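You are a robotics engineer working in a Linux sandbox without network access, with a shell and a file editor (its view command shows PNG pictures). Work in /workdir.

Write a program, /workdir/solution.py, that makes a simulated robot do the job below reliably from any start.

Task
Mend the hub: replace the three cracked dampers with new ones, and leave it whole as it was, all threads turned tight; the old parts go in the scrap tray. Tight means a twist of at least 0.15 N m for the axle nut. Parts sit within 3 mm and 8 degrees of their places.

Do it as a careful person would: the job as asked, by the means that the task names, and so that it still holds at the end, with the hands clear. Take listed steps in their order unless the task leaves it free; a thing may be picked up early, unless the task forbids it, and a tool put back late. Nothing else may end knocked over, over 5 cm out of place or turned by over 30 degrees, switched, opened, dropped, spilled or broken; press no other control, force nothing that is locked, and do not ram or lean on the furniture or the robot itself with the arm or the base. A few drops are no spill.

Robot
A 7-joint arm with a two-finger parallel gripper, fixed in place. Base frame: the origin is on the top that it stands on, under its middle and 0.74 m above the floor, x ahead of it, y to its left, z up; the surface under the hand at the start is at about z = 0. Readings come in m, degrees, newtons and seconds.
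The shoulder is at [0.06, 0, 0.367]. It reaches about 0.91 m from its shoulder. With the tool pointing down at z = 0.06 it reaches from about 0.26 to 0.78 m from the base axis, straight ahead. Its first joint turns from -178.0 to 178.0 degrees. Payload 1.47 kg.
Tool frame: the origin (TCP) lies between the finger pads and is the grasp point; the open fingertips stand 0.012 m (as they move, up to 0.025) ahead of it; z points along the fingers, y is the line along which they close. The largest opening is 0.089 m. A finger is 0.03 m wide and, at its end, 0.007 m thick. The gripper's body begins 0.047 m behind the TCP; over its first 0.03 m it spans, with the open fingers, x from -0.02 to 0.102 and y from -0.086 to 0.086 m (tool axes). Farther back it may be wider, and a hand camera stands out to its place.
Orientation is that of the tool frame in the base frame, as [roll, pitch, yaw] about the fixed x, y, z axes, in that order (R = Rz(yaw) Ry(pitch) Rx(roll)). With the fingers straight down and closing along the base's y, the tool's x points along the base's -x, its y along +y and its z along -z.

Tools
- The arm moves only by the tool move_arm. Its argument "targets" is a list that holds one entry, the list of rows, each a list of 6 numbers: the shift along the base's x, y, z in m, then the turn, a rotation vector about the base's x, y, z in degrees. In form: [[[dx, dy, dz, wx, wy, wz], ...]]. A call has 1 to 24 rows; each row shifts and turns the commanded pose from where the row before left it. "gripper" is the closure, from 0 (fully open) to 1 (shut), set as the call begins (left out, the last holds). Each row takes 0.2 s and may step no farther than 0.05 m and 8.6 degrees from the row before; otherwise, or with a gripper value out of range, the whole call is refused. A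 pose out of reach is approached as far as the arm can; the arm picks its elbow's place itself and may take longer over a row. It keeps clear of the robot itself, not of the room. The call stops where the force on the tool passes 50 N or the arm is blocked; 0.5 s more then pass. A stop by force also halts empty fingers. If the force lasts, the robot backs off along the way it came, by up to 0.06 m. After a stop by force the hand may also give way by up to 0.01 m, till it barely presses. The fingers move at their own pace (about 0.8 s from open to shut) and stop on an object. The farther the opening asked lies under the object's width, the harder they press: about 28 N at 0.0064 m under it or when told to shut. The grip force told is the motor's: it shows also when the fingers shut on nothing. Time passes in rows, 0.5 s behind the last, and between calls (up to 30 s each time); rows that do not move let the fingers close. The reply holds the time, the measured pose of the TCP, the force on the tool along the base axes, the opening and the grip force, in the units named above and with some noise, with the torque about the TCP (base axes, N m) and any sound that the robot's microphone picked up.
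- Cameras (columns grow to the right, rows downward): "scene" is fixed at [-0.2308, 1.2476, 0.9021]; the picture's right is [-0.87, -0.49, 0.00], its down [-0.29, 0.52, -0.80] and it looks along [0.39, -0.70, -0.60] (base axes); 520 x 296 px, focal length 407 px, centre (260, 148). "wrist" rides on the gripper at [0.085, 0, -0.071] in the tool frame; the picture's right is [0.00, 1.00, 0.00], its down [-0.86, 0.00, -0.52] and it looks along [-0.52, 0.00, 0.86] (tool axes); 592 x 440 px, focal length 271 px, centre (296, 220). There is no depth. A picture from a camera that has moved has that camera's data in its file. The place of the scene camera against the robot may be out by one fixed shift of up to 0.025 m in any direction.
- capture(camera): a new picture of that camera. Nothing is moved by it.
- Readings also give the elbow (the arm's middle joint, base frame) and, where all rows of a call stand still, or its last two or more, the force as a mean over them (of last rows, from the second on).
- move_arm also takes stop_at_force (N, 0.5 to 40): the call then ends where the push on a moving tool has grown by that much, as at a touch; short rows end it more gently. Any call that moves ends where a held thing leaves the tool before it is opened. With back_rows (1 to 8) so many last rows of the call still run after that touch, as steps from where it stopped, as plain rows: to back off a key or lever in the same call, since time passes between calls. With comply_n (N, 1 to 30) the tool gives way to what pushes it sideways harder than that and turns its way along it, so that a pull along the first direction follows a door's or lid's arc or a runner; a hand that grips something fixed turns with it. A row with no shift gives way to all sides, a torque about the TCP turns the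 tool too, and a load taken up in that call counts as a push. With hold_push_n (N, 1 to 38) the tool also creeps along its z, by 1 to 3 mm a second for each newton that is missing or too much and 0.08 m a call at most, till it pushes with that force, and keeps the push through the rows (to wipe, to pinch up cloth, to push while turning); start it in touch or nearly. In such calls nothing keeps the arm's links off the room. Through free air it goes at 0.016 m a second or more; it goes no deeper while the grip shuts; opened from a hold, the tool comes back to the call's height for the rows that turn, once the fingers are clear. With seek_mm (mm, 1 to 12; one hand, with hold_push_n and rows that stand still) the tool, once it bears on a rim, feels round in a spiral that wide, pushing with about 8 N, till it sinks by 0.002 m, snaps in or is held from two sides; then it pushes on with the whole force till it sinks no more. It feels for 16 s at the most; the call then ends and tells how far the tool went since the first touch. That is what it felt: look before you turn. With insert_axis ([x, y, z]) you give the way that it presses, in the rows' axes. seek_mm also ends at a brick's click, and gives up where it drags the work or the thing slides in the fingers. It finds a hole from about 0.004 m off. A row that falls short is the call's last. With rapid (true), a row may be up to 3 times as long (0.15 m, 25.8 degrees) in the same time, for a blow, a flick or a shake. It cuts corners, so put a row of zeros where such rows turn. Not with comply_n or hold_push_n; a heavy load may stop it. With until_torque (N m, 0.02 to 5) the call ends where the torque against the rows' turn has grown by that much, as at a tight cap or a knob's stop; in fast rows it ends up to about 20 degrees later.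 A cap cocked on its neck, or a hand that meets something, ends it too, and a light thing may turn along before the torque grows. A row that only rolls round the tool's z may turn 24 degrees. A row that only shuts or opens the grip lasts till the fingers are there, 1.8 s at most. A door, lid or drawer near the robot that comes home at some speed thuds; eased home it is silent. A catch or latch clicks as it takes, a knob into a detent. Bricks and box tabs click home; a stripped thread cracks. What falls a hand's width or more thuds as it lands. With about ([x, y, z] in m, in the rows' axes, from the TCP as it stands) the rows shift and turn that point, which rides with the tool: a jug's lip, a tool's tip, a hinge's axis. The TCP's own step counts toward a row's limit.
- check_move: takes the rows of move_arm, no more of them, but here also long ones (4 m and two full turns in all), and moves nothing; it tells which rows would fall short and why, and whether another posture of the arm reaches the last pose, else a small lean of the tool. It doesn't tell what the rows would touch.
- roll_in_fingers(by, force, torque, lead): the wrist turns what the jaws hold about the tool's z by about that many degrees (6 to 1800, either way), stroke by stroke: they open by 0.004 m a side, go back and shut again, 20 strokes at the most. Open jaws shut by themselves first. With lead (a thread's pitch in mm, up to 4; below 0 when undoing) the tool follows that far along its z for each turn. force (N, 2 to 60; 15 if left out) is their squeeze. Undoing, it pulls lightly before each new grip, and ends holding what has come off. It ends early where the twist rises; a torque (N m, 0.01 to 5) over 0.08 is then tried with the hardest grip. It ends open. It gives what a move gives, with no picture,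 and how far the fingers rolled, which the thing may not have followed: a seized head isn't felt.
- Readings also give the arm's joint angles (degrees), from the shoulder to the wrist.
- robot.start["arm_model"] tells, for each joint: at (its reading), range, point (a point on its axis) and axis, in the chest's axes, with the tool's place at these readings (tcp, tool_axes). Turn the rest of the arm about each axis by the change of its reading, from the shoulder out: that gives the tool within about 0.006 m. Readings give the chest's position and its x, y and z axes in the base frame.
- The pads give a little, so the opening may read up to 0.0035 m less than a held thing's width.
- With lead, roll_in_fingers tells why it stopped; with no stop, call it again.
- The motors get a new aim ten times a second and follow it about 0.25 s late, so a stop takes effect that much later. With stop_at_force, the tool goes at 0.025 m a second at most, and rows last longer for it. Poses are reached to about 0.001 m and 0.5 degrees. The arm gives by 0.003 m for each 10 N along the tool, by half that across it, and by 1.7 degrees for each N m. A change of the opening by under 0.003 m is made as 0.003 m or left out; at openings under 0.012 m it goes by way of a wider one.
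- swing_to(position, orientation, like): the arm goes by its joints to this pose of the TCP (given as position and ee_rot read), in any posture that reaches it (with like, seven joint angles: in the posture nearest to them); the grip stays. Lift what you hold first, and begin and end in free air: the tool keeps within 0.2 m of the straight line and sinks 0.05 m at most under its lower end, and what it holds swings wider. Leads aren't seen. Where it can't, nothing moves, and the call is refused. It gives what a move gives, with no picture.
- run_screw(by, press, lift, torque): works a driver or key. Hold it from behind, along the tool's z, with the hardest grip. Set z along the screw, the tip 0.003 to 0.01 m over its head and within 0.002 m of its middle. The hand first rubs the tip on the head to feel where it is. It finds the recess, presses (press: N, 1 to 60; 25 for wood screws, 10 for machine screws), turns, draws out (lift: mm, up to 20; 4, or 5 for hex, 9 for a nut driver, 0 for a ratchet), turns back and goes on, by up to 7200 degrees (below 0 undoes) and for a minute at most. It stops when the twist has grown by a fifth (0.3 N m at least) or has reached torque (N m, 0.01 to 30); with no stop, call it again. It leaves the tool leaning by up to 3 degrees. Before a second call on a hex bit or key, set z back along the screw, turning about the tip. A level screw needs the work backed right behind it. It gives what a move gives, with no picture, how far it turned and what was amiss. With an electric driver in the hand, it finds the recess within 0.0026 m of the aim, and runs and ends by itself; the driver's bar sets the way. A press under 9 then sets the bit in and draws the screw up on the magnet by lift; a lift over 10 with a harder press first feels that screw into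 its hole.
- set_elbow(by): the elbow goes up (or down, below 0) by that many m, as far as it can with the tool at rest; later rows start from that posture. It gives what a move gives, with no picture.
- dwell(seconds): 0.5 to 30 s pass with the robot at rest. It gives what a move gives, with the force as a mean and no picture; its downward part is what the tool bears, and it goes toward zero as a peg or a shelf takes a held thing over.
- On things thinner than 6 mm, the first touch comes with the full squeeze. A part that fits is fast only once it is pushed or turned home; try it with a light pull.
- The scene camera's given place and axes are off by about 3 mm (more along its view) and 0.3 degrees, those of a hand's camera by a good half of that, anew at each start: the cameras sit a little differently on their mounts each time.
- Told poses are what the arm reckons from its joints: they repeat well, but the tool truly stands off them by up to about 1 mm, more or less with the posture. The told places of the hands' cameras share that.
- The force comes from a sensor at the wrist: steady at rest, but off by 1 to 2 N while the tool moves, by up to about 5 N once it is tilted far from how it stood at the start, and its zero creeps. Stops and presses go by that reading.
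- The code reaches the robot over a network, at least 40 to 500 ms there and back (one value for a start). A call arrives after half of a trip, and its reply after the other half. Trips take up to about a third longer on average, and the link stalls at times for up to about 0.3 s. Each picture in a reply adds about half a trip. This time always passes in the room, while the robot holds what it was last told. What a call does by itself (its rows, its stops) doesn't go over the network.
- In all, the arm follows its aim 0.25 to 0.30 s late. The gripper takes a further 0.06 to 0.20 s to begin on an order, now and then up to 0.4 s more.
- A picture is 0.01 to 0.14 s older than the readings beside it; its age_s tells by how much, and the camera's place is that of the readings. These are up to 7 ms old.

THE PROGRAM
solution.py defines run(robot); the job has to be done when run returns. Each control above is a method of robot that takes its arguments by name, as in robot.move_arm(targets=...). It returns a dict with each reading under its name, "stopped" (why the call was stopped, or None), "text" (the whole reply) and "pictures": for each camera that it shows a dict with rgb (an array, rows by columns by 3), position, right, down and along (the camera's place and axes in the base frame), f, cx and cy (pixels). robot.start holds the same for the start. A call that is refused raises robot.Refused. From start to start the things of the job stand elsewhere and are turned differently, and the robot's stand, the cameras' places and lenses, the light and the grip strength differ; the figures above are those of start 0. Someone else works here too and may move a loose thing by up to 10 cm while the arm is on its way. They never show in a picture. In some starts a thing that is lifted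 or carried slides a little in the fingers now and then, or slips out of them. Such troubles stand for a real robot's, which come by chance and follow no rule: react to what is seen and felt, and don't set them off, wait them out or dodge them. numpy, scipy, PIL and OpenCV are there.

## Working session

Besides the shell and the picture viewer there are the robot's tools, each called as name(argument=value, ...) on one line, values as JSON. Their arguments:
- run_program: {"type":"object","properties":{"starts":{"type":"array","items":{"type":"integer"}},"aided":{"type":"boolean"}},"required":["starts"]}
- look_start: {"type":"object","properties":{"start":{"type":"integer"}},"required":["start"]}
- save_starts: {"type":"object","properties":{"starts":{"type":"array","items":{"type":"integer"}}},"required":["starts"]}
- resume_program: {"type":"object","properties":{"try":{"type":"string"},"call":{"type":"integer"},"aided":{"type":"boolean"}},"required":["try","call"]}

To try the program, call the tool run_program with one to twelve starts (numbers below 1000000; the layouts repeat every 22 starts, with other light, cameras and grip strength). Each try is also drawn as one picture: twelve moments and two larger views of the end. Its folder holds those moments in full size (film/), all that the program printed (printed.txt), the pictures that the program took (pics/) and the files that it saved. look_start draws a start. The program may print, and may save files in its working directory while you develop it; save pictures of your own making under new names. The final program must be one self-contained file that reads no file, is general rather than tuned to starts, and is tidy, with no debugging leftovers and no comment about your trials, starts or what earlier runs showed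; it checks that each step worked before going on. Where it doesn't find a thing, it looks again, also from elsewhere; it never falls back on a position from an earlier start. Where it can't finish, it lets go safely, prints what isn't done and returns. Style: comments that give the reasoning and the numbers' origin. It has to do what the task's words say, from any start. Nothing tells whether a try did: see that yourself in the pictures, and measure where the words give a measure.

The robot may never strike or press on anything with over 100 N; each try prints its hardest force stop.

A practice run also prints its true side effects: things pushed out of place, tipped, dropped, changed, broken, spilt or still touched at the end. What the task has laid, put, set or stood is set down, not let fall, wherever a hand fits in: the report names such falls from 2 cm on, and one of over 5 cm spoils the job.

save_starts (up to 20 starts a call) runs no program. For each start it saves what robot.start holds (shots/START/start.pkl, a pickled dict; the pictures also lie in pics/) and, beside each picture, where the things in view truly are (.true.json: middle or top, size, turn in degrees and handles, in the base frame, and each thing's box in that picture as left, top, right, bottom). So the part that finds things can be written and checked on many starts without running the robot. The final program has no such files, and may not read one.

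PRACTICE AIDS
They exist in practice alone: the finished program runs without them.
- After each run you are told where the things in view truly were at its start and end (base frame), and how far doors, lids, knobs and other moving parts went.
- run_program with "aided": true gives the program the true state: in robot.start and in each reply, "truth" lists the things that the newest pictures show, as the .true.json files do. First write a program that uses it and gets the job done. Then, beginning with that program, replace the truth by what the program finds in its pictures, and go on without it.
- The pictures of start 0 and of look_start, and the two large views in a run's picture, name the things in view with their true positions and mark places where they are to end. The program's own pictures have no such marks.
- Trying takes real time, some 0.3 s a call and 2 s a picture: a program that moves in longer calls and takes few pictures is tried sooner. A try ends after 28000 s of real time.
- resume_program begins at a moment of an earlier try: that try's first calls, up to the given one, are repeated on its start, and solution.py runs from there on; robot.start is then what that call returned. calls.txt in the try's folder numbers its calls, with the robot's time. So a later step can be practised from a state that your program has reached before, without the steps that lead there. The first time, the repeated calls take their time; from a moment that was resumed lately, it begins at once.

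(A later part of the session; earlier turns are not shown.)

```bash
cd /workdir && ls -la . src tmp runs && cat src/10_vision.py
```

```text
.:
total 52
drwxr-xr-x  8 agent agent 4096 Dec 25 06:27 .
drwxr-xr-x 22 root  root  4096 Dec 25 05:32 ..
-rw-r--r--  1 agent agent 1937 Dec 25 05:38 lib0.py
-rw-r--r--  1 agent agent 2853 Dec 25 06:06 lib1.py
-rw-r--r--  1 agent agent 1733 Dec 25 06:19 main0.py
drwxr-xr-x  2 agent agent 4096 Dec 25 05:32 pics
drwxr-xr-x 16 agent agent 4096 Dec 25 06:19 runs
drwxr-xr-x 28 agent agent 4096 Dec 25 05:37 shots
-rw-r--r--  1 agent agent 6523 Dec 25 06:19 solution.py
drwxr-xr-x  2 agent agent 4096 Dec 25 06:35 src
drwxr-xr-x  3 agent agent 4096 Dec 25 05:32 start0
drwxr-xr-x  2 agent agent 4096 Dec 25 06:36 tmp

runs:
total 64
drwxr-xr-x 16 agent agent 4096 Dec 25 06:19 .
drwxr-xr-x  8 agent agent 4096 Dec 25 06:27 ..
drwxr-xr-x  3 agent agent 4096 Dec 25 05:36 002_start1
drwxr-xr-x  4 agent agent 4096 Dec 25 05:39 004_start0
drwxr-xr-x  4 agent agent 4096 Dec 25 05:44 005_start0
drwxr-xr-x  4 agent agent 4096 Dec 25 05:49 006_start0
drwxr-xr-x  4 agent agent 4096 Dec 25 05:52 007_start0
drwxr-xr-x  4 agent agent 4096 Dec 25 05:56 008_start0
drwxr-xr-x  4 agent agent 4096 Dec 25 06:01 009_start0
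drwxr-xr-x  4 agent agent 4096 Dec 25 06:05 010_start0
drwxr-xr-x  4 agent agent 4096 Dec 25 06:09 011_start0
drwxr-xr-x  4 agent agent 4096 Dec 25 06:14 012_start0
drwxr-xr-x  4 agent agent 4096 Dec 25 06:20 013_start10
drwxr-xr-x  4 agent agent 4096 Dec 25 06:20 013_start14
drwxr-xr-x  4 agent agent 4096 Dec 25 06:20 013_start2
drwxr-xr-x  4 agent agent 4096 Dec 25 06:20 013_start8

src:
total 44
drwxr-xr-x 2 agent agent  4096 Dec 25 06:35 .
drwxr-xr-x 8 agent agent  4096 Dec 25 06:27 ..
-rw-r--r-- 1 agent agent 10065 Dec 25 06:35 10_vision.py
-rw-r--r-- 1 agent agent  2421 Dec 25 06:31 20_fit.py
-rw-r--r-- 1 agent agent 17270 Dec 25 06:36 30_things.py

tmp:
total 43988
drwxr-xr-x 2 agent agent    4096 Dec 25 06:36 .
drwxr-xr-x 8 agent agent    4096 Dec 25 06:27 ..
-rw-r--r-- 1 agent agent 1778194 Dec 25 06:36 a.png
-rw-r--r-- 1 agent agent 1617864 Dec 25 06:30 b.png
-rw-r--r-- 1 agent agent 2240690 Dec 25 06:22 g10.png
-rw-r--r-- 1 agent agent 2218310 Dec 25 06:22 g14.png
-rw-r--r-- 1 agent agent 2225858 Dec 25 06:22 g2.png
-rw-r--r-- 1 agent agent 2354543 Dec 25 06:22 g8.png
-rw-r--r-- 1 agent agent    2243 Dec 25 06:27 geo.py
-rw-r--r-- 1 agent agent    1234 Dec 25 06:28 geo1.py
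-rw-r--r-- 1 agent agent 1271658 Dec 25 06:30 geo10.png
-rw-r--r-- 1 agent agent 1224112 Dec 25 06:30 geo14.png
-rw-r--r-- 1 agent agent 1260251 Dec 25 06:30 geo2.png
-rw-r--r-- 1 agent agent    1201 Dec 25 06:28 geo2.py
-rw-r--r-- 1 agent agent    1885 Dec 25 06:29 geo3.py
-rw-r--r-- 1 agent agent    1778 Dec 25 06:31 geo4.py
-rw-r--r-- 1 agent agent    2724 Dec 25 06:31 geo5.py
-rw-r--r-- 1 agent agent 1438293 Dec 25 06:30 geo8.png
-rw-r--r-- 1 agent agent     781 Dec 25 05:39 grid.py
-rw-r--r-- 1 agent agent 3266695 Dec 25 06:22 h10.png
-rw-r--r-- 1 agent agent 3189988 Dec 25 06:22 h14.png
-rw-r--r-- 1 agent agent 3223190 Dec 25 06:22 h2.png
-rw-r--r-- 1 agent agent 3249579 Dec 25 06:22 h8.png
-rw-r--r-- 1 agent agent 2853243 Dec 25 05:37 m_scene0.png
-rw-r--r-- 1 agent agent 2760873 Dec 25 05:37 m_scene1.png
-rw-r--r-- 1 agent agent 4340605 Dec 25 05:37 m_wrist0.png
-rw-r--r-- 1 agent agent 4428062 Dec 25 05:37 m_wrist1.png
-rw-r--r-- 1 agent agent    1095 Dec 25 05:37 mont.py
-rw-r--r-- 1 agent agent     278 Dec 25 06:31 mount0.pk
-rwxr-xr-x 1 agent agent     314 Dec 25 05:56 p.sh
-rw-r--r-- 1 agent agent     813 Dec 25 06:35 t1.py
-rw-r--r-- 1 agent agent    1380 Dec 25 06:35 t2.py
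-rw-r--r-- 1 agent agent    2118 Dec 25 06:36 t3.py
-rw-r--r-- 1 agent agent    1508 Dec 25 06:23 v.py
import cv2
import numpy as np
from scipy.spatial.transform import Rotation

UP = np.array([0.0, 0.0, 1.0])


def turn(axis, degrees):
    """The matrix of a turn about an axis."""
    axis = np.asarray(axis, float)
    return cv2.Rodrigues(axis / np.linalg.norm(axis) * np.radians(degrees))[0]


def rotation_vector(matrix):
    """Axis times angle (degrees) of a turn."""
    return Rotation.from_matrix(matrix).as_rotvec(degrees=True)


def level(degrees):
    """The level unit vector with this heading."""
    return np.array([np.cos(np.radians(degrees)), np.sin(np.radians(degrees)), 0.0])


def heading_of(vector):
    return np.degrees(np.arctan2(vector[1], vector[0]))


def angle_between(a, b):
    return np.degrees(np.arccos(np.clip(a @ b / np.linalg.norm(a) / np.linalg.norm(b), -1, 1)))


def wrap(degrees, period=360.0):
    return (degrees + period / 2) % period - period / 2


class Pose:
    """A frame: its origin p and its axes, the columns of R."""

    def __init__(self, p=(0, 0, 0), R=np.eye(3)):
        self.p, self.R = np.array(p, float), np.array(R, float)

    @staticmethod
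    def upright(p, yaw):
        return Pose(p, turn(UP, yaw))

    def __matmul__(self, other):
        if isinstance(other, Pose):
            return Pose(self.p + self.R @ other.p, self.R @ other.R)
        return np.asarray(other) @ self.R.T + self.p

    def inverse(self):
        return Pose(-self.R.T @ self.p, self.R.T)

    def shifted(self, shift):
        return Pose(self.p + shift, self.R)

    def nudged(self, step):
        """Moved by a shift (m) and a rotation vector (radians) about its own origin."""
        return Pose(self.p + step[:3], cv2.Rodrigues(np.asarray(step[3:], float))[0] @ self.R)

    @property
    def yaw(self):
        return heading_of(self.R[:, 0])

    @property
    def tilt(self):
        return angle_between(self.R[:, 2], UP)


def ring(radius, corners=32, at=(0, 0), phase=0.0):
    """A regular polygon, anticlockwise."""
    angles = np.radians(phase) + np.arange(corners) * 2 * np.pi / corners
    return np.asarray(at) + radius * np.c_[np.cos(angles), np.sin(angles)]


class Shape:
    """A solid made of upright prisms, with points along its edges to be looked for in pictures.

    A prism is (outline, bottom, top, edges). An anticlockwise outline adds matter, a clockwise
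    one cuts a hole. `edges` names those that show: t(op), b(ottom), s(ides).
    """

    CELL = 0.00025

    def __init__(self, prisms, spacing=0.0015):
        self.prisms = prisms
        self.corners = np.vstack([np.c_[o, np.full(len(o), z)] for o, z0, z1, _ in prisms for z in (z0, z1)])
        self.radius = np.abs(self.corners[:, :2]).max() + 0.001
        self._fill_columns()
        rows = [row for prism in prisms for row in self._edge_rows(*prism, spacing)]
        self.points, self.tangents, self.faces_a, self.faces_b = (np.array([r[i] for r in rows]) for i in range(4))
        self.smooth = np.array([r[4] for r in rows])

    def _fill_columns(self):
        """The solid as a grid of columns, each with a bottom and a top, for the test of sight."""
        n = int(2 * self.radius / self.CELL) + 1
        self.bottoms, self.tops = np.full((n, n), 1.0), np.full((n, n), -1.0)
        for outline, z0, z1, _ in self.prisms:
            mask = np.zeros((n, n), np.uint8)
            cv2.fillPoly(mask, [np.round((outline + self.radius) / self.CELL * 16).astype(np.int32)], 1, shift=4)
            if cv2.contourArea(outline.astype(np.float32), True) > 0:
                mask = cv2.erode(mask, np.ones((3, 3))) > 0
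                self.bottoms[mask] = np.minimum(self.bottoms[mask], z0)
                self.tops[mask] = np.maximum(self.tops[mask], z1)
            else:
                mask = cv2.dilate(mask, np.ones((3, 3))) > 0
                self.tops[mask] = np.minimum(self.tops[mask], z0)

    @staticmethod
    def _edge_rows(outline, z0, z1, edges, spacing):
        """Point, direction, the normals of the two faces that meet there, and whether they blend."""
        corners = np.c_[outline, np.zeros(len(outline))]
        sides = np.roll(corners, -1, 0) - corners
        lengths = np.linalg.norm(sides, axis=1)
        sides /= lengths[:, None]
        normals = np.cross(sides, UP)
        for i, corner in enumerate(corners):
            n = max(1, int(lengths[i] / spacing))
            for along in (np.arange(n) + 0.5) * lengths[i] / n:
                for name, z, face in (('t', z1, UP), ('b', z0, -UP)):
                    if name in edges:
                        yield corner + along * sides[i] + z * UP, sides[i], normals[i], face, False
            if 's' in edges:
                n = max(1, int((z1 - z0) / spacing))
                for z in z0 + (np.arange(n) + 0.5) * (z1 - z0) / n:
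                    yield corner + z * UP, UP, normals[i - 1], normals[i], normals[i - 1] @ normals[i] > 0.95

    def hides(self, points, eye):
        """Whether the solid lies between each point and the eye (all in its own frame)."""
        rays = eye - points
        rays /= np.linalg.norm(rays, axis=1)[:, None]
        march = points[:, None] + rays[:, None] * np.arange(0.001, 2.5 * self.radius, 0.001)[:, None]
        cells = np.clip(np.round((march[..., :2] + self.radius) / self.CELL).astype(int), 0, len(self.tops) - 1)
        column = cells[..., 1], cells[..., 0]
        return ((march[..., 2] > self.bottoms[column] + 1e-4) & (march[..., 2] < self.tops[column] - 1e-4)).any(1)

    def edges_seen(self, eye):
        """Indices of the edge points that show from the eye, and which of them are on the outline."""
        rays = eye - self.points
        a, b = (rays * self.faces_a).sum(1) > 0, (rays * self.faces_b).sum(1) > 0
        index = np.flatnonzero(np.where(self.smooth, a != b, a | b))
        index = index[~self.hides(self.points[index], eye)]
        return index, (a != b)[index]


# The wrist camera in the tool's frame, as told (x right, y down, z along).
CAMERA = Pose([0.085, 0, -0.071], turn([0, 1, 0], -31.15) @ turn(UP, 90))


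class View:
    """A picture of the wrist camera. `mount` is how the camera truly sits against its told pose."""

    def __init__(self, picture, mount=Pose()):
        self.rgb = np.ascontiguousarray(picture['rgb'])
        self.told = Pose(picture['position'], np.array([picture[k] for k in ('right', 'down', 'along')]).T)
        self.camera, self.tool = self.told @ mount, self.told @ CAMERA.inverse()
        self.f = picture['f']
        # Pixel indices count from the middle of the first pixel, the camera's data from its edge.
        self.centre = np.array([picture['cx'], picture['cy']]) - 0.5
        self.usable = np.ones(self.rgb.shape[:2], np.uint8)
        self.usable[:3] = self.usable[-3:] = self.usable[:, :3] = self.usable[:, -3:] = 0
        self.smoothed = cv2.GaussianBlur(self.rgb.astype(np.float32), (0, 0), 0.6)

    def project(self, points):
        local = (np.asarray(points) - self.camera.p) @ self.camera.R
        return self.centre + self.f * local[..., :2] / np.maximum(local[..., 2:], 1e-3)

    def at_height(self, pixels, z):
        """Where the rays through these pixels meet the height z."""
        flat = (np.asarray(pixels, float) - self.centre) / self.f
        rays = np.concatenate([flat, np.ones_like(flat[..., :1])], -1) @ self.camera.R.T
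        return self.camera.p + rays * (z - self.camera.p[2]) / np.minimum(rays[..., 2:], -1e-3)

    @staticmethod
    def sample(image, pixels):
        """The image at these pixels, 0 outside it."""
        flat = np.clip(pixels, -9, 9999).reshape(-1, 2).astype(np.float32)
        width = 1024
        padded = np.zeros((-(-max(len(flat), 1) // width) * width, 2), np.float32)
        padded[:len(flat)] = flat
        values = cv2.remap(image, padded.reshape(-1, width, 2), None, cv2.INTER_LINEAR)
        return values.reshape(-1, *image.shape[2:])[:len(flat)].reshape(pixels.shape[:-1] + image.shape[2:])

    def edge_points(self, shape, pose):
        """The shape's visible edge points (own frame), their normals in the picture, and which are on its outline."""
        index, outline = shape.edges_seen(pose.inverse() @ self.camera.p)
        points = shape.points[index]
        pixels = self.project(pose @ points)
        along = self.project(pose @ (points + 1e-4 * shape.tangents[index])) - pixels
        length = np.linalg.norm(along, axis=1)
        # An edge seen end on has no direction worth following.
        keep = (self.sample(self.usable, pixels) > 0) & (length > 0.25 * np.percentile(np.r_[length, 0], 90))
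        return points[keep], along[keep, ::-1] * [1, -1] / length[keep, None], outline[keep]

    def find_edges(self, shape, pose, reach):
        """Look across each visible edge of the shape, up to `reach` pixels, for a step in colour.

        Gives what edge_points gives, with the steps' offsets and their sharpness (0 to 1) put in.
        """
        points, normals, outline = self.edge_points(shape, pose)
        pixels, along = self.project(pose @ points), normals[:, ::-1] * [-1, 1]
        steps = np.arange(-reach - 1, reach + 1.01, 0.5)
        lines = pixels[:, None] + normals[:, None] * steps[:, None]
        colours = sum(self.sample(self.smoothed, lines + k * along[:, None]) for k in (-1, 0, 1)) / 3
        # Contrast is taken against the brightness at hand, so that steps between dark faces count too.
        slope = np.linalg.norm(colours[:, 2:] - colours[:, :-2], axis=2)
        gain = 1 / (20 + np.linalg.norm(colours[:, 1:-1], axis=2))
        peaks = (slope[:, 1:-1] >= slope[:, :-2]) & (slope[:, 1:-1] > slope[:, 2:])
        contrast = (slope * gain)[:, 1:-1]
        sharp = peaks * contrast ** 2 / (contrast ** 2 + 0.08 ** 2)
        best = np.argmax(sharp * np.exp(-0.5 * (steps[2:-2] / reach) ** 2), axis=1)
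        row = np.arange(len(best))
        a, b, c = (slope[row, best + k] for k in range(3))
        offsets = steps[2:-2][best] + 0.25 * np.clip((a - c) / np.minimum(a - 2 * b + c, -1e-6), -1, 1)
        return points, normals, offsets, sharp[row, best], outline
```

```bash
cd /workdir && cat src/20_fit.py src/30_things.py
```

```text
def fit(shape, pose, views, slack, reaches=(5, 3, 2, 1.5), mount_slack=None):
    """Move the shape till its edges lie on those in the views.

    `slack` is how far the pose may be out, as standard deviations along and about x, y, z (m,
    degrees; 0 holds it fast). With `mount_slack` the camera's seat on its mount is fitted too.
    Gives the pose, the share of edge points that were found within a pixel, and the seat.
    """
    scale = np.r_[slack, np.zeros(6) if mount_slack is None else mount_slack] * np.tile([1] * 3 + [np.pi / 180] * 3, 2)
    free = np.flatnonzero(scale)
    x = np.zeros(12)

    def placed(x):
        if mount_slack is not None:
            for view in views:
                view.camera = view.told @ Pose().nudged((x * scale)[6:])
        return pose.nudged((x * scale)[:6])

    def across(x, found):
        now = placed(x)
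        return np.concatenate([(v.project(now @ f[0]) * f[1]).sum(1) for v, f in zip(views, found)])

    for reach in reaches:
        now = placed(x)
        found = [view.find_edges(shape, now, reach) for view in views]
        base = across(x, found)
        if len(base) < 12:
            break
        offsets, sharp = (np.concatenate([f[k] for f in found]) for k in (2, 3))
        slopes = np.stack([(across(x + 1e-3 * np.eye(12)[k], found) - base) / 1e-3 for k in free], 1)
        # Neighbouring edge points err alike: a view counts as 30 readings, each good to 0.3 pixels.
        worth = 30 * len(views) / len(base) / 0.3 ** 2
        step = np.zeros(len(free))
        for width in (reach, reach / 2, reach / 3, reach / 3):
            weights = worth * sharp / (1 + ((offsets - slopes @ step) / width) ** 2) ** 2
            step = np.linalg.solve(slopes.T @ (slopes * weights[:, None]) + np.eye(len(free)),
                                   slopes.T @ (weights * offsets) - x[free])
        x[free] += step
    now = placed(x)
    return now, match(shape, now, views), Pose().nudged((x * scale)[6:])


def match(shape, pose, views):
    """How well the views bear the pose out, 0 to 1. Outlines count thrice: inner edges may be faint."""
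    scores = []
    for view in views:
        _, _, offsets, sharp, outline = view.find_edges(shape, pose, 2)
        if len(offsets) >= 12:
            scores.append(np.average(sharp * np.exp(-0.5 * (offsets / 0.8) ** 2), weights=1 + 2 * outline))
    return float(np.mean(scores)) if scores else 0.0


# ---------------------------------------------------------------------------------------------
# The things. Sizes are in m, measured in close pictures. A part's origin is under its middle.

def mirrored(half):
    """An outline from its half with y < 0."""
    return np.array(half + [(x, -y) for x, y in half[::-1] if y])


def spun(outline, degrees):
    return outline @ turn(UP, degrees)[:2, :2].T


POCKET_RADIUS, POCKET_FLOOR = 0.0367, 0.046
SPROCKET_SEAT, SPACER_SEAT, NUT_SEAT, AXLE_TOP = 0.056, 0.098, 0.114, 0.131
BOLT_RADIUS, BOLT_TOP = 0.052, 0.0297
BOARD_TOP, TRAY_FLOOR, TRAY_RIM = 0.009, 0.004, 0.035

# The damper's x runs out of the mouth of its slot, which in the hub is away from the axle.
DAMPER_OUTLINE = mirrored([(0.0230, -0.0122), (0.0442, -0.0266), (0.0494, -0.0158), (0.0505, -0.0055),
                           (0.0280, -0.0055)]) - [POCKET_RADIUS, 0]
POCKET_OUTLINE = mirrored([(0.0224, -0.0129), (0.0448, -0.0280), (0.0508, -0.0160), (0.0519, 0)])
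DAMPER_PRISMS = [(DAMPER_OUTLINE, 0, 0.024, 'tbs')]
NUT_PRISMS = [(ring(0.0125, 24), 0, 0.002, 'b'), (ring(0.011, 6), 0.002, 0.013, 'ts'),
              (ring(0.0064, 24)[::-1], 0, 0.013, 'tb')]
SPACER_PRISMS = [(ring(0.0109, 28), 0, 0.016, 'tbs'), (ring(0.0069, 24)[::-1], 0, 0.016, 'tb')]
# The sprocket's origin is under its lugs. Plate, holes in it, bolt heads, boss, the bearing's seal.
SPROCKET_PRISMS = ([(ring(0.070), 0.019, 0.0238, ''), (ring(0.046, 48)[::-1], 0.019, 0.024, 'tb')]
                   + [(ring(0.006, 12, 0.062 * level(a)[:2])[::-1], 0.019, 0.024, 'tb') for a in range(30, 360, 60)]
                   + [(ring(0.006, 6, BOLT_RADIUS * level(a)[:2], a), 0.024, BOLT_TOP, 't') for a in range(0, 360, 60)]
                   + [(ring(0.020), 0.019, 0.041, ''), (ring(0.017), 0.041, 0.042, 't')])
AXLE_PRISM = (ring(0.006, 16), 0.06, AXLE_TOP, '')


def raised(prisms, height, edges=None):
    return [(outline, z0 + height, z1 + height, own if edges is None else edges) for outline, z0, z1, own in prisms]


SPROCKET_SHAPE = Shape(SPROCKET_PRISMS, 0.002)
# The hub's origin is on the bench under the axle, its x toward a pocket.
CLOSED_HUB = Shape(raised(SPROCKET_PRISMS, SPROCKET_SEAT) + [(ring(0.012), SPACER_SEAT, 0.127, ''), AXLE_PRISM], 0.002)


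def open_hub(empty):
    """The hub without its sprocket; of the pockets, only those numbered in `empty` show."""
    prisms = [(ring(0.058, 64), 0.04, 0.06, 't'), (ring(0.016), 0.06, 0.0601, 't'), AXLE_PRISM]
    for k in range(3):
        outline = spun(POCKET_OUTLINE, 120 * k)
        prisms.append((outline[::-1], POCKET_FLOOR, 0.06, 'tb') if k in empty else (outline, 0.06, 0.07, ''))
    return Shape(prisms, 0.002)


class Kind:
    """What a loose part looks like, how it can lie and where the jaws can take it.

    `downs` are the directions (own frame) that can point down at rest; the first is upright.
    `period` is the turn about z after which it looks the same.
    `holds` are (middle, closing direction, width) of the pairs of faces or edges that can be pinched.
    """

    def __init__(self, name, shape, colour, period, downs, holds, two_sided=False):
        self.name, self.shape, self.colour, self.period, self.two_sided = name, shape, colour, period, two_sided
        self.downs = [np.array(d) / np.linalg.norm(d) for d in downs]
        self.holds = [(np.array(middle, float), np.array(axis, float), width) for middle, axis, width in holds]
        self.low, self.high = shape.corners.min(0), shape.corners.max(0)
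        self.middle = (self.low + self.high) / 2

    def resting(self, down, yaw, place, floor):
        """The pose with `down` down and the middle over `place`, on a floor of this height."""
        R = turn(UP, yaw) @ swing_between(down, -UP)
        middle = R @ self.middle
        return Pose([place[0] - middle[0], place[1] - middle[1], floor - (self.shape.corners @ R[2]).min()], R)

    def bottom(self, pose):
        return (pose @ self.shape.corners)[:, 2].min()


def swing_between(a, b):
    """The least turn that takes direction a to b."""
    axis = np.cross(a, b)
    return turn(axis if np.linalg.norm(axis) > 1e-9 else [1, 0, 0], angle_between(a, b))


def damper_kind(name, colour):
    # It lies flat, on its mouth, on its back or on a flank; the jaws take its tips, its faces or mouth and back.
    return Kind(name, Shape(DAMPER_PRISMS), colour, 360, [-UP, (1, 0, 0), (-1, 0, 0), (-0.562, 0.827, 0)],
                [((0.0075, 0, 0.012), (0, 1, 0), 0.053), ((0, 0, 0.012), (1, 0, 0), 0.0275),
                 ((0, 0, 0.012), (0, 0, 1), 0.024)], two_sided=True)


NEW_DAMPER, OLD_DAMPER = damper_kind('new damper', 'black'), damper_kind('cracked damper', 'brown')
NUT = Kind('axle nut', Shape(NUT_PRISMS), 'gold', 60, [-UP, UP, (0, 0.965, 0.263)],
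           [((0, 0, 0.0075), level(a), 0.019) for a in (30, 90, 150)])
SPACER = Kind('spacer', Shape(SPACER_PRISMS), 'grey', 0, [-UP, (1, 0, 0)],
              [((0, 0, 0.008), level(a), 0.022) for a in range(0, 180, 15)], two_sided=True)
SPROCKET = Kind('sprocket', SPROCKET_SHAPE, 'gold', 120, [-UP],
                [((0, 0, 0.034), level(a), 0.0415) for a in range(0, 180, 15)])


# ---------------------------------------------------------------------------------------------
# The hand, as boxes in the tool's frame.

def fingertip(opening):
    """How far the fingertips stand ahead of the TCP: they swing forward on links as they close."""
    return float(np.interp(opening, [0, 0.018, 0.036, 0.053, 0.071, 0.089], [0.0243, 0.025, 0.0242, 0.0223, 0.0183, 0.0122]))


def box_corners(low, high):
    return np.array([(x, y, z) for x in (low[0], high[0]) for y in (low[1], high[1]) for z in (low[2], high[2])])


def finger_boxes(opening):
    """Pad, knuckle and links of both fingers, each as two opposite corners."""
    gap, tip = opening / 2, fingertip(opening)
    parts = [(0.015, gap, gap + 0.010, tip - 0.030, tip), (0.016, gap, gap + 0.022, tip - 0.060, tip - 0.030),
             (0.020, gap - 0.002, max(gap + 0.042, 0.06), -0.085, tip - 0.052)]
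    return [((-x, side * y0, z0), (x, side * y1, z1)) for x, y0, y1, z0, z1 in parts for side in (-1, 1)]


def blank_out(view, points, margin):
    """Mark as unusable what a convex thing with these corners covers, and `margin` pixels round it."""
    hull = cv2.convexHull(np.clip(view.project(points), -3000, 3000).round().astype(np.int32))
    cv2.fillConvexPoly(view.usable, hull, 0)
    cv2.polylines(view.usable, [hull], True, 0, 2 * margin + 1)


def blank_out_hand(view, opening, margin):
    for low, high in finger_boxes(opening):
        blank_out(view, view.tool @ box_corners(low, high), margin)
    view.usable[-45:] = 0  # the gripper's body


# ---------------------------------------------------------------------------------------------
# Finding things.

def colour_mask(view, name):
    """The usable pixels of a colour. The bands are wide, as the light and the colour cast vary."""
    hue, sat, val = cv2.split(cv2.cvtColor(view.smoothed / 255, cv2.COLOR_RGB2HSV))
    blue = (hue > 175) & (hue < 220) & (sat > 0.13) & (val > 0.15)
    # The bench fills much of every picture and gives the level of the light.
    val = val / (np.percentile(val[blue], 60) if blue.sum() > 2000 else 0.58) * 0.58
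    masks = {
        'blue': lambda: blue & (val > 0.2),
        'red': lambda: ((hue < 14) | (hue > 345)) & (sat > 0.35) & (val > 0.25),
        'wood': lambda: (hue > 20) & (hue < 46) & (sat > 0.2) & (sat < 0.62) & (val > 0.42),
        'white': lambda: (sat < 0.14) & (val > 0.58),
        'gold': lambda: (hue > 33) & (hue < 70) & (val > 0.12) & (sat > np.interp(hue, [38, 46], [0.58, 0.2])),
        'warm': lambda: view.smoothed[..., :2].min(2) - view.smoothed[..., 2] > 18,
        'black': lambda: (val < 0.25) & ((sat < 0.3) | (val < 0.15)),
        'brown': lambda: (hue > 12) & (hue < 38) & (sat > 0.3) & (val > 0.12) & (val < 0.62),
        'grey': lambda: (sat < 0.16) & (val > 0.25),
    }
    return masks[name]() & (view.usable > 0)


def blobs(view, colour, height, areas):
    """Patches of a colour whose area (m^2, seen face on at this height) is within bounds.

    Gives each one's place at that height and the share of bench, board or tray round it, which
    tells a loose part from a drawing on the leaflet.
    """
    ground = colour_mask(view, 'blue') | colour_mask(view, 'wood') | colour_mask(view, 'red')
    count, labels, stats, centres = cv2.connectedComponentsWithStats(colour_mask(view, colour).astype(np.uint8))
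    found = []
    for i in np.flatnonzero(stats[1:, 4] >= 4) + 1:
        place = view.at_height(centres[i], height)
        ray = place - view.camera.p
        depth = ray @ view.camera.R[:, 2]
        area = stats[i, 4] * (depth / view.f) ** 2 * depth / np.linalg.norm(ray)
        if areas[0] < area < areas[1] and depth < 1.2:
            x, y, w, h = stats[i, :4]
            window = np.s_[max(y - 8, 0):y + h + 8, max(x - 8, 0):x + w + 8]
            patch = (labels[window] == i).astype(np.uint8)
            band = cv2.dilate(patch, np.ones((13, 13))) > cv2.dilate(patch, np.ones((5, 5)))
            found.append((place, ground[window][band].mean()))
    return found


def find_bolt_circle(view, height):
    """Poses of the sprocket (yaw to within 60 degrees) that put its bolts on gold spots, best first."""
    spots = np.array([place for place, _ in blobs(view, 'warm', height + BOLT_TOP - 0.001, (2e-5, 3e-4))])
    found = []
    for a in spots:
        for b in spots:
            if abs(np.linalg.norm(b - a) - BOLT_RADIUS) < 0.007:
                centre = a + turn(UP, 60) @ (b - a)
                bolts = centre + np.array([turn(UP, k) @ (a - centre) for k in range(0, 360, 60)])
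                gaps = np.linalg.norm(bolts[:, None] - spots, axis=2)
                hit = gaps.min(1) < 0.007
                if hit.sum() >= 4:
                    seen = spots[gaps.argmin(1)[hit]]
                    centre = centre + (seen - bolts[hit]).mean(0)
                    yaw = np.degrees(np.angle(np.sum(((seen - centre) @ [1, 1j, 0]) ** 6))) / 6
                    found.append((hit.sum(), Pose.upright([centre[0], centre[1], height], yaw)))
    return [pose for _, pose in sorted(found, key=lambda f: -f[0])]


def rectangle(half_x, half_y, z, n=5):
    """Points round a level rectangle."""
    corners = np.array([(-half_x, -half_y, z), (half_x, -half_y, z), (half_x, half_y, z), (-half_x, half_y, z)])
    return np.vstack([np.linspace(a, b, n, endpoint=False) for a, b in zip(corners, np.roll(corners, -1, 0))])


def locate(views, colour, inside, outside, period, near, within):
    """Find a big thing of one colour by trying all places and yaws, coarsely at first.

    `inside` are points on it (own frame), `outside` points on the bench just beside it.
    Gives the pose and a score, which is near 2 where all the points are seen and agree.
    """
    maps = []
    for view in views:
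        own, bench = (colour_mask(view, name).astype(np.float32) for name in (colour, 'blue'))
        maps.append(cv2.GaussianBlur(np.dstack([own - bench, bench - own, view.usable.astype(np.float32)]), (0, 0), 1.5))

    def scores(places, yaw):
        total = 0
        for k, points in enumerate((inside, outside)):
            points = places[:, None] + points @ turn(UP, yaw).T
            seen = sum(view.sample(image, view.project(points)) for view, image in zip(views, maps))
            total = total + (seen[..., k] / np.maximum(seen[..., 2], 1)).mean(1)
        return total

    def best(places, yaws):
        table = np.array([scores(places, yaw) for yaw in yaws])
        i, j = np.unravel_index(table.argmax(), table.shape)
        return table[i, j], places[j], yaws[i]

    def grid(centre, half, step):
        ticks = np.arange(-half, half + 1e-9, step)
        return np.array([(centre[0] + x, centre[1] + y, 0) for x in ticks for y in ticks])

    starts = sorted((best(grid(near, within, 0.025), [yaw]) for yaw in np.arange(0, period, 10)), key=lambda s: -s[0])
    results = []
    for score, place, yaw in starts[:4]:
        for step in (0.012, 0.006, 0.003, 0.0015):
            score, place, yaw = best(grid(place, 3 * step, step), yaw + np.arange(-2, 3) * step * 300)
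        results.append((score, place, yaw))
    score, place, yaw = max(results, key=lambda s: s[0])
    return Pose.upright(place, yaw), score


def find_tray(views, near, within):
    return locate(views, 'red', np.vstack([rectangle(0.094, 0.074, TRAY_RIM), rectangle(0.05, 0.04, TRAY_FLOOR, 2)]),
                  rectangle(0.108, 0.088, TRAY_RIM), 180, near, within)


def find_board(views, near, within):
    return locate(views, 'wood', np.vstack([rectangle(0.104, 0.104, BOARD_TOP), rectangle(0.05, 0.05, BOARD_TOP, 2)]),
                  rectangle(0.117, 0.117, BOARD_TOP), 90, near, within)


# The leaflet is a sheet 0.42 wide and 0.305 long that leans back by 30 degrees. Its origin is
# the middle of its lower edge, with y pointing back.
LEAFLET_SLOPE = np.array([0, 0.5, 0.866])


def find_leaflet(views, near, within):
    def on_sheet(across, up):
        return [np.array([x, 0, 0]) + s * LEAFLET_SLOPE for x in across for s in up]

    inside = on_sheet(np.linspace(-0.2, 0.2, 9), [0.008, 0.295]) + on_sheet([-0.203, 0.203], np.linspace(0.03, 0.25, 6))
    outside = [(x, -0.008, 0) for x in np.linspace(-0.2, 0.2, 9)] + on_sheet([-0.222, 0.222], [0.0, 0.02, 0.04])
    return locate(views, 'white', np.array(inside), np.array(outside), 360, near, within)


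def silhouette(view, shape, pose):
    mask = np.zeros(view.usable.shape, np.uint8)
    for outline, z0, z1, _ in shape.prisms:
        if cv2.contourArea(outline.astype(np.float32), True) > 0:
            low, high = (np.round(view.project(pose @ np.c_[outline, np.full(len(outline), z)]) * 16).astype(np.int32)
                         for z in (z0, z1))
            walls = np.stack([low, np.roll(low, -1, 0), np.roll(high, -1, 0), high], 1)
            for face in [high, *walls]:
                cv2.fillPoly(mask, [face], 1, shift=4)
    return mask


def overlap(kind, pose, views):
    """How well the part's colour fills its silhouette and stays within it, 0 to 1."""
    shares = []
    for view in views:
        body = silhouette(view, kind.shape, pose) & view.usable
        colour = colour_mask(view, kind.colour)
        if body.any():
            core, wide = (op(body, np.ones((3, 3))) > 0 for op in (cv2.erode, cv2.dilate))
            spill = colour & ~wide & (cv2.dilate(body, np.ones((15, 15))) > 0)
            shares.append((colour & core).sum() / (core.sum() + spill.sum() + 1))
    return float(np.mean(shares)) if shares else 0.0


def best_shifts(view, shape, poses, reach):
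    """For each pose, the shift (pixels, up to `reach`) that best lays its edges on like edges in the view."""
    dx, dy = (cv2.Sobel(view.smoothed, cv2.CV_32F, *order) / 8 for order in ((1, 0), (0, 1)))
    gain = view.usable / (20 + np.linalg.norm(view.smoothed, axis=2))
    edges = []
    for angle in np.arange(12) * np.pi / 12:
        along, across = (np.linalg.norm(dx * np.cos(a) + dy * np.sin(a), axis=2) * gain for a in (angle, angle + np.pi / 2))
        contrast = np.maximum(along - 1.5 * across, 0)
        response = cv2.GaussianBlur(cv2.dilate(contrast ** 2 / (contrast ** 2 + 0.05 ** 2), np.ones((2, 2))), (0, 0), 1)
        edges.append(np.pad(response, reach))
    results = []
    for pose in poses:
        points, normals, outline = view.edge_points(shape, pose)
        total = np.zeros((2 * reach + 1,) * 2, np.float32)
        bins = np.round(np.arctan2(normals[:, 1], normals[:, 0]) * 12 / np.pi).astype(int) % 12
        for (u, v), k, weight in zip(view.project(pose @ points).round().astype(int), bins, 1 + 2 * outline):
            total += weight * edges[k][v:v + 2 * reach + 1, u:u + 2 * reach + 1]
        v, u = np.unravel_index(total.argmax(), total.shape)
        results.append((total[v, u] / (np.sum(1 + 2 * outline) + 20), np.array([u, v]) - reach))
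    return results


def rate(kind, pose, views):
    """How sure it is that the part lies so, 0 to 1. Bare steel mirrors the bench: its colour tells nothing."""
    edges = match(kind.shape, pose, views)
    return edges if kind.colour == 'grey' else edges * np.sqrt(overlap(kind, pose, views))


def recognise(kind, place, floor, views):
    """The pose of a loose part near `place`, however it lies, and how sure it is. The last view is the best."""
    view = views[-1]
    poses = []
    for down in kind.downs:
        period = kind.period if abs(down[2]) == 1 else 360
        poses += [kind.resting(down, yaw, place, floor) for yaw in np.arange(0, max(period, 1), 10)]
    reach = int(0.02 * view.f / np.linalg.norm(poses[0].p - view.camera.p)) + 2
    ranked = sorted(zip(best_shifts(view, kind.shape, poses, reach), poses), key=lambda r: -r[0][0])
    results = []
    for (_, shift), pose in ranked[:12]:
        middle = pose @ kind.middle
        pose = pose.shifted(view.at_height(view.project(middle) + shift, middle[2]) - middle)
        pose = fit(kind.shape, pose, views, [0.004, 0.004, 0.004, 8, 8, 8], (6, 4, 3, 2, 2, 1.5))[0]
        results.append((rate(kind, pose, views), pose))
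    score, pose = max(results, key=lambda r: r[0])
    return pose, score
```

```bash
cd /workdir && cat lib0.py lib1.py; cat tmp/t1.py
```

```text
import numpy as np, cv2, pickle, json
from scipy.spatial.transform import Rotation as Rot
def Rof(r): return Rot.from_euler('xyz', r['ee_rot'], degrees=True).as_matrix()
def Rz(d): return Rot.from_euler('z', d, degrees=True).as_matrix()
def Ry(d): return Rot.from_euler('y', d, degrees=True).as_matrix()
DOWN=np.diag([-1.,1,-1])
CAMP=np.array([0.085,0,-0.071]); CAMA=np.array([-0.5152,0,0.8571])
class Arm:
    def __init__(s,robot):
        s.r=robot; s.last=robot.start; s.p=np.array(robot.start['position']); s.R=Rof(robot.start); s.n=0
    def show(s,tag,r):
        print('>>',tag,'|',r['text'].replace('\n',' | '))
    def go(s,p=None,R=None,step=0.045,rstep=8,tag='',**kw):
        p=s.p if p is None else np.array(p,float); R=s.R if R is None else R
        d=p-s.p; w=Rot.from_matrix(R@s.R.T).as_rotvec(degrees=True)
        n=max(1,int(np.ceil(max(np.linalg.norm(d)/step,np.linalg.norm(w)/rstep))))
        row=[float(x) for x in np.r_[d,w]/n]
        while n>0:
            k=min(n,24); n-=k
            r=s.r.move_arm(targets=[[row]*k],**kw); s.last=r
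            if r['stopped']:
                s.p=np.array(r['position']); s.R=Rof(r); s.show(tag,r); return r
        s.p=p; s.R=R; s.show(tag,r)
        return r
    def grip(s,w,n=5,tag='grip'):
        r=s.r.move_arm(targets=[[[0]*6]*n],gripper=float(np.clip(1-w/0.089,0,1))); s.last=r; s.show(tag,r); return r
    def snap(s,name,cam='wrist'):
        r=s.r.capture(camera=cam)
        pic=r['pictures'][cam]
        pickle.dump({'pic':pic,'r':{k:v for k,v in r.items() if k not in('pictures',)}},open(name+'.pkl','wb'))
        cv2.imwrite(name+'.png',pic['rgb'][:,:,::-1])
        return r
    def look(s,target,dist,yaw,tilt,name):
        # camera looks at target from dist; tilt = angle of the view from straight down
        R=Rz(yaw)@Ry(-(tilt-31.0))@DOWN
        a=R@CAMA
        p=np.array(target)-a*dist-R@CAMP
        s.go(p,R,tag=name); return s.snap(name)
class Kin:
    def __init__(s,start):
        m=start['arm_model']; s.q0=np.array(m['at']); s.lim=np.array(m['range'])
        o=np.array(start['chest position']); s.P=np.array(m['point'])+o; s.A=np.array(m['axis']); s.A/=np.linalg.norm(s.A,axis=1)[:,None]
        s.tcp=np.array(m['tcp'])+o; s.R0=Rot.from_matrix(np.array(m['tool_axes']).T).as_matrix()
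    def fk(s,q):
        R=np.eye(3); t=np.zeros(3); P=[];A=[]
        for i in range(7):
            P.append(R@s.P[i]+t); A.append(R@s.A[i])
            Ri=cv2.Rodrigues(s.A[i]*np.radians(q[i]-s.q0[i]))[0]
            t=t+R@(s.P[i]-Ri@s.P[i]); R=R@Ri
        return R@s.tcp+t,R@s.R0,np.array(P),np.array(A)
    def ik(s,p,R):
        az=np.degrees(np.arctan2(p[1],p[0]-0.06))
        x=R[:,0]; j7=(az-np.degrees(np.arctan2(x[1],x[0]))+180)%360-180
        q=np.array([az,20,0,100,0,60,j7],float)
        for it in range(60):
            pp,RR,P,A=s.fk(q)
            e=np.r_[p-pp,0.3*cv2.Rodrigues(R@RR.T)[0].ravel()]
            if np.linalg.norm(e)<1e-4: break
            J=np.vstack([np.cross(A,pp-P).T,0.3*A.T]); J[:,2]=0
            q+=np.clip(np.degrees(J.T@np.linalg.solve(J@J.T+1e-4*np.eye(6),e)),-15,15)
            q=np.clip(q,s.lim[:,0],s.lim[:,1])
        return q,np.linalg.norm(e)
def down(yaw): return Rz(yaw+180)@DOWN   # yaw = heading of the tool's x (the camera's side)
def swing(a,p,R):
    k=Kin(a.r.start) if not hasattr(a,'k') else a.k
    q,e=k.ik(np.array(p),R)
    r=a.r.swing_to(position=list(map(float,p)),orientation=list(map(float,Rot.from_matrix(R).as_euler('xyz',degrees=True))),like=list(map(float,q)))
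    a.p=np.array(r['position']); a.R=Rof(r); a.show('swing %s %.4f'%(q.round(),e),r)
    return r
def sync(a,r,tag=''):
    a.p=np.array(r['position']); a.R=Rof(r); a.show(tag,r); return r
def short(s,tag,r):
    t=[l for l in r['text'].split('\n') if not l.startswith(('chest','elbow','joints allow'))]
    print('>>',tag,'|',' | '.join(t))
Arm.show=short
def tr(r,*names):
    for t in r.get('truth',[]):
        if any(n in t['name'] for n in names): print('    T',t['name'],t.get('centre'),'yaw',t.get('yaw'),'tilt',t.get('tilt'),t.get('foot_top_z'))
def U(yaw): return np.array([np.cos(np.radians(yaw)),np.sin(np.radians(yaw)),0])
def turn(a,deg,dz,tag,**kw):
    n=int(np.ceil(abs(deg)/24))
    r=a.r.move_arm(targets=[[[0,0,dz/n,0,0,deg/n]]*n],**kw)
    a.p=a.p+[0,0,dz]; a.R=Rz(deg)@a.R; a.show(tag,r)
    if r['stopped']: a.p=np.array(r['position']); a.R=Rof(r)
    return r
def fine(a,p,R,n=3):
    for i in range(n):
        r=a.last
        d=np.array(p)-r['position']; w=Rot.from_matrix(R@Rof(r).T).as_rotvec(degrees=True)
        print('   err mm',(d*1000).round(1),w.round(2))
        if np.linalg.norm(d)<0.0002 and np.linalg.norm(w)<0.15: break
        a.last=a.r.move_arm(targets=[[[float(x) for x in np.r_[d,w]]]])
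    a.p=np.array(p); a.R=R
exec(open('/workdir/tmp/geo.py').read()); exec(open('/workdir/src/20_fit.py').read()); exec(open('/workdir/src/30_things.py').read())
import time
def LV(f,M=Pose(),margin=8,w=0.089):
    d=pickle.load(open(f,'rb')); v=View(d['pic'],M); r=d['r']
    v.r=r
    blank_out_hand(v,w,margin); return v
def classes(v):
    im=(v.rgb[:,:,::-1]*0.4).astype(np.uint8)
    for n,c in dict(blue=(200,80,0),red=(0,0,255),wood=(80,160,220),white=(255,255,255),black=(255,0,255),gold=(0,255,255)).items(): im[colour_mask(v,n)]=c
    im[v.usable==0]=np.clip(v.rgb[:,:,::-1][v.usable==0].astype(int)+[0,40,0],0,255)
    return im
def tile(ims,cols,out='/workdir/tmp/a.png'):
    ims=list(ims)
    while len(ims)%cols: ims.append(ims[0]*0)
    cv2.imwrite(out,np.vstack([np.hstack(ims[i:i+cols]) for i in range(0,len(ims),cols)]))
```

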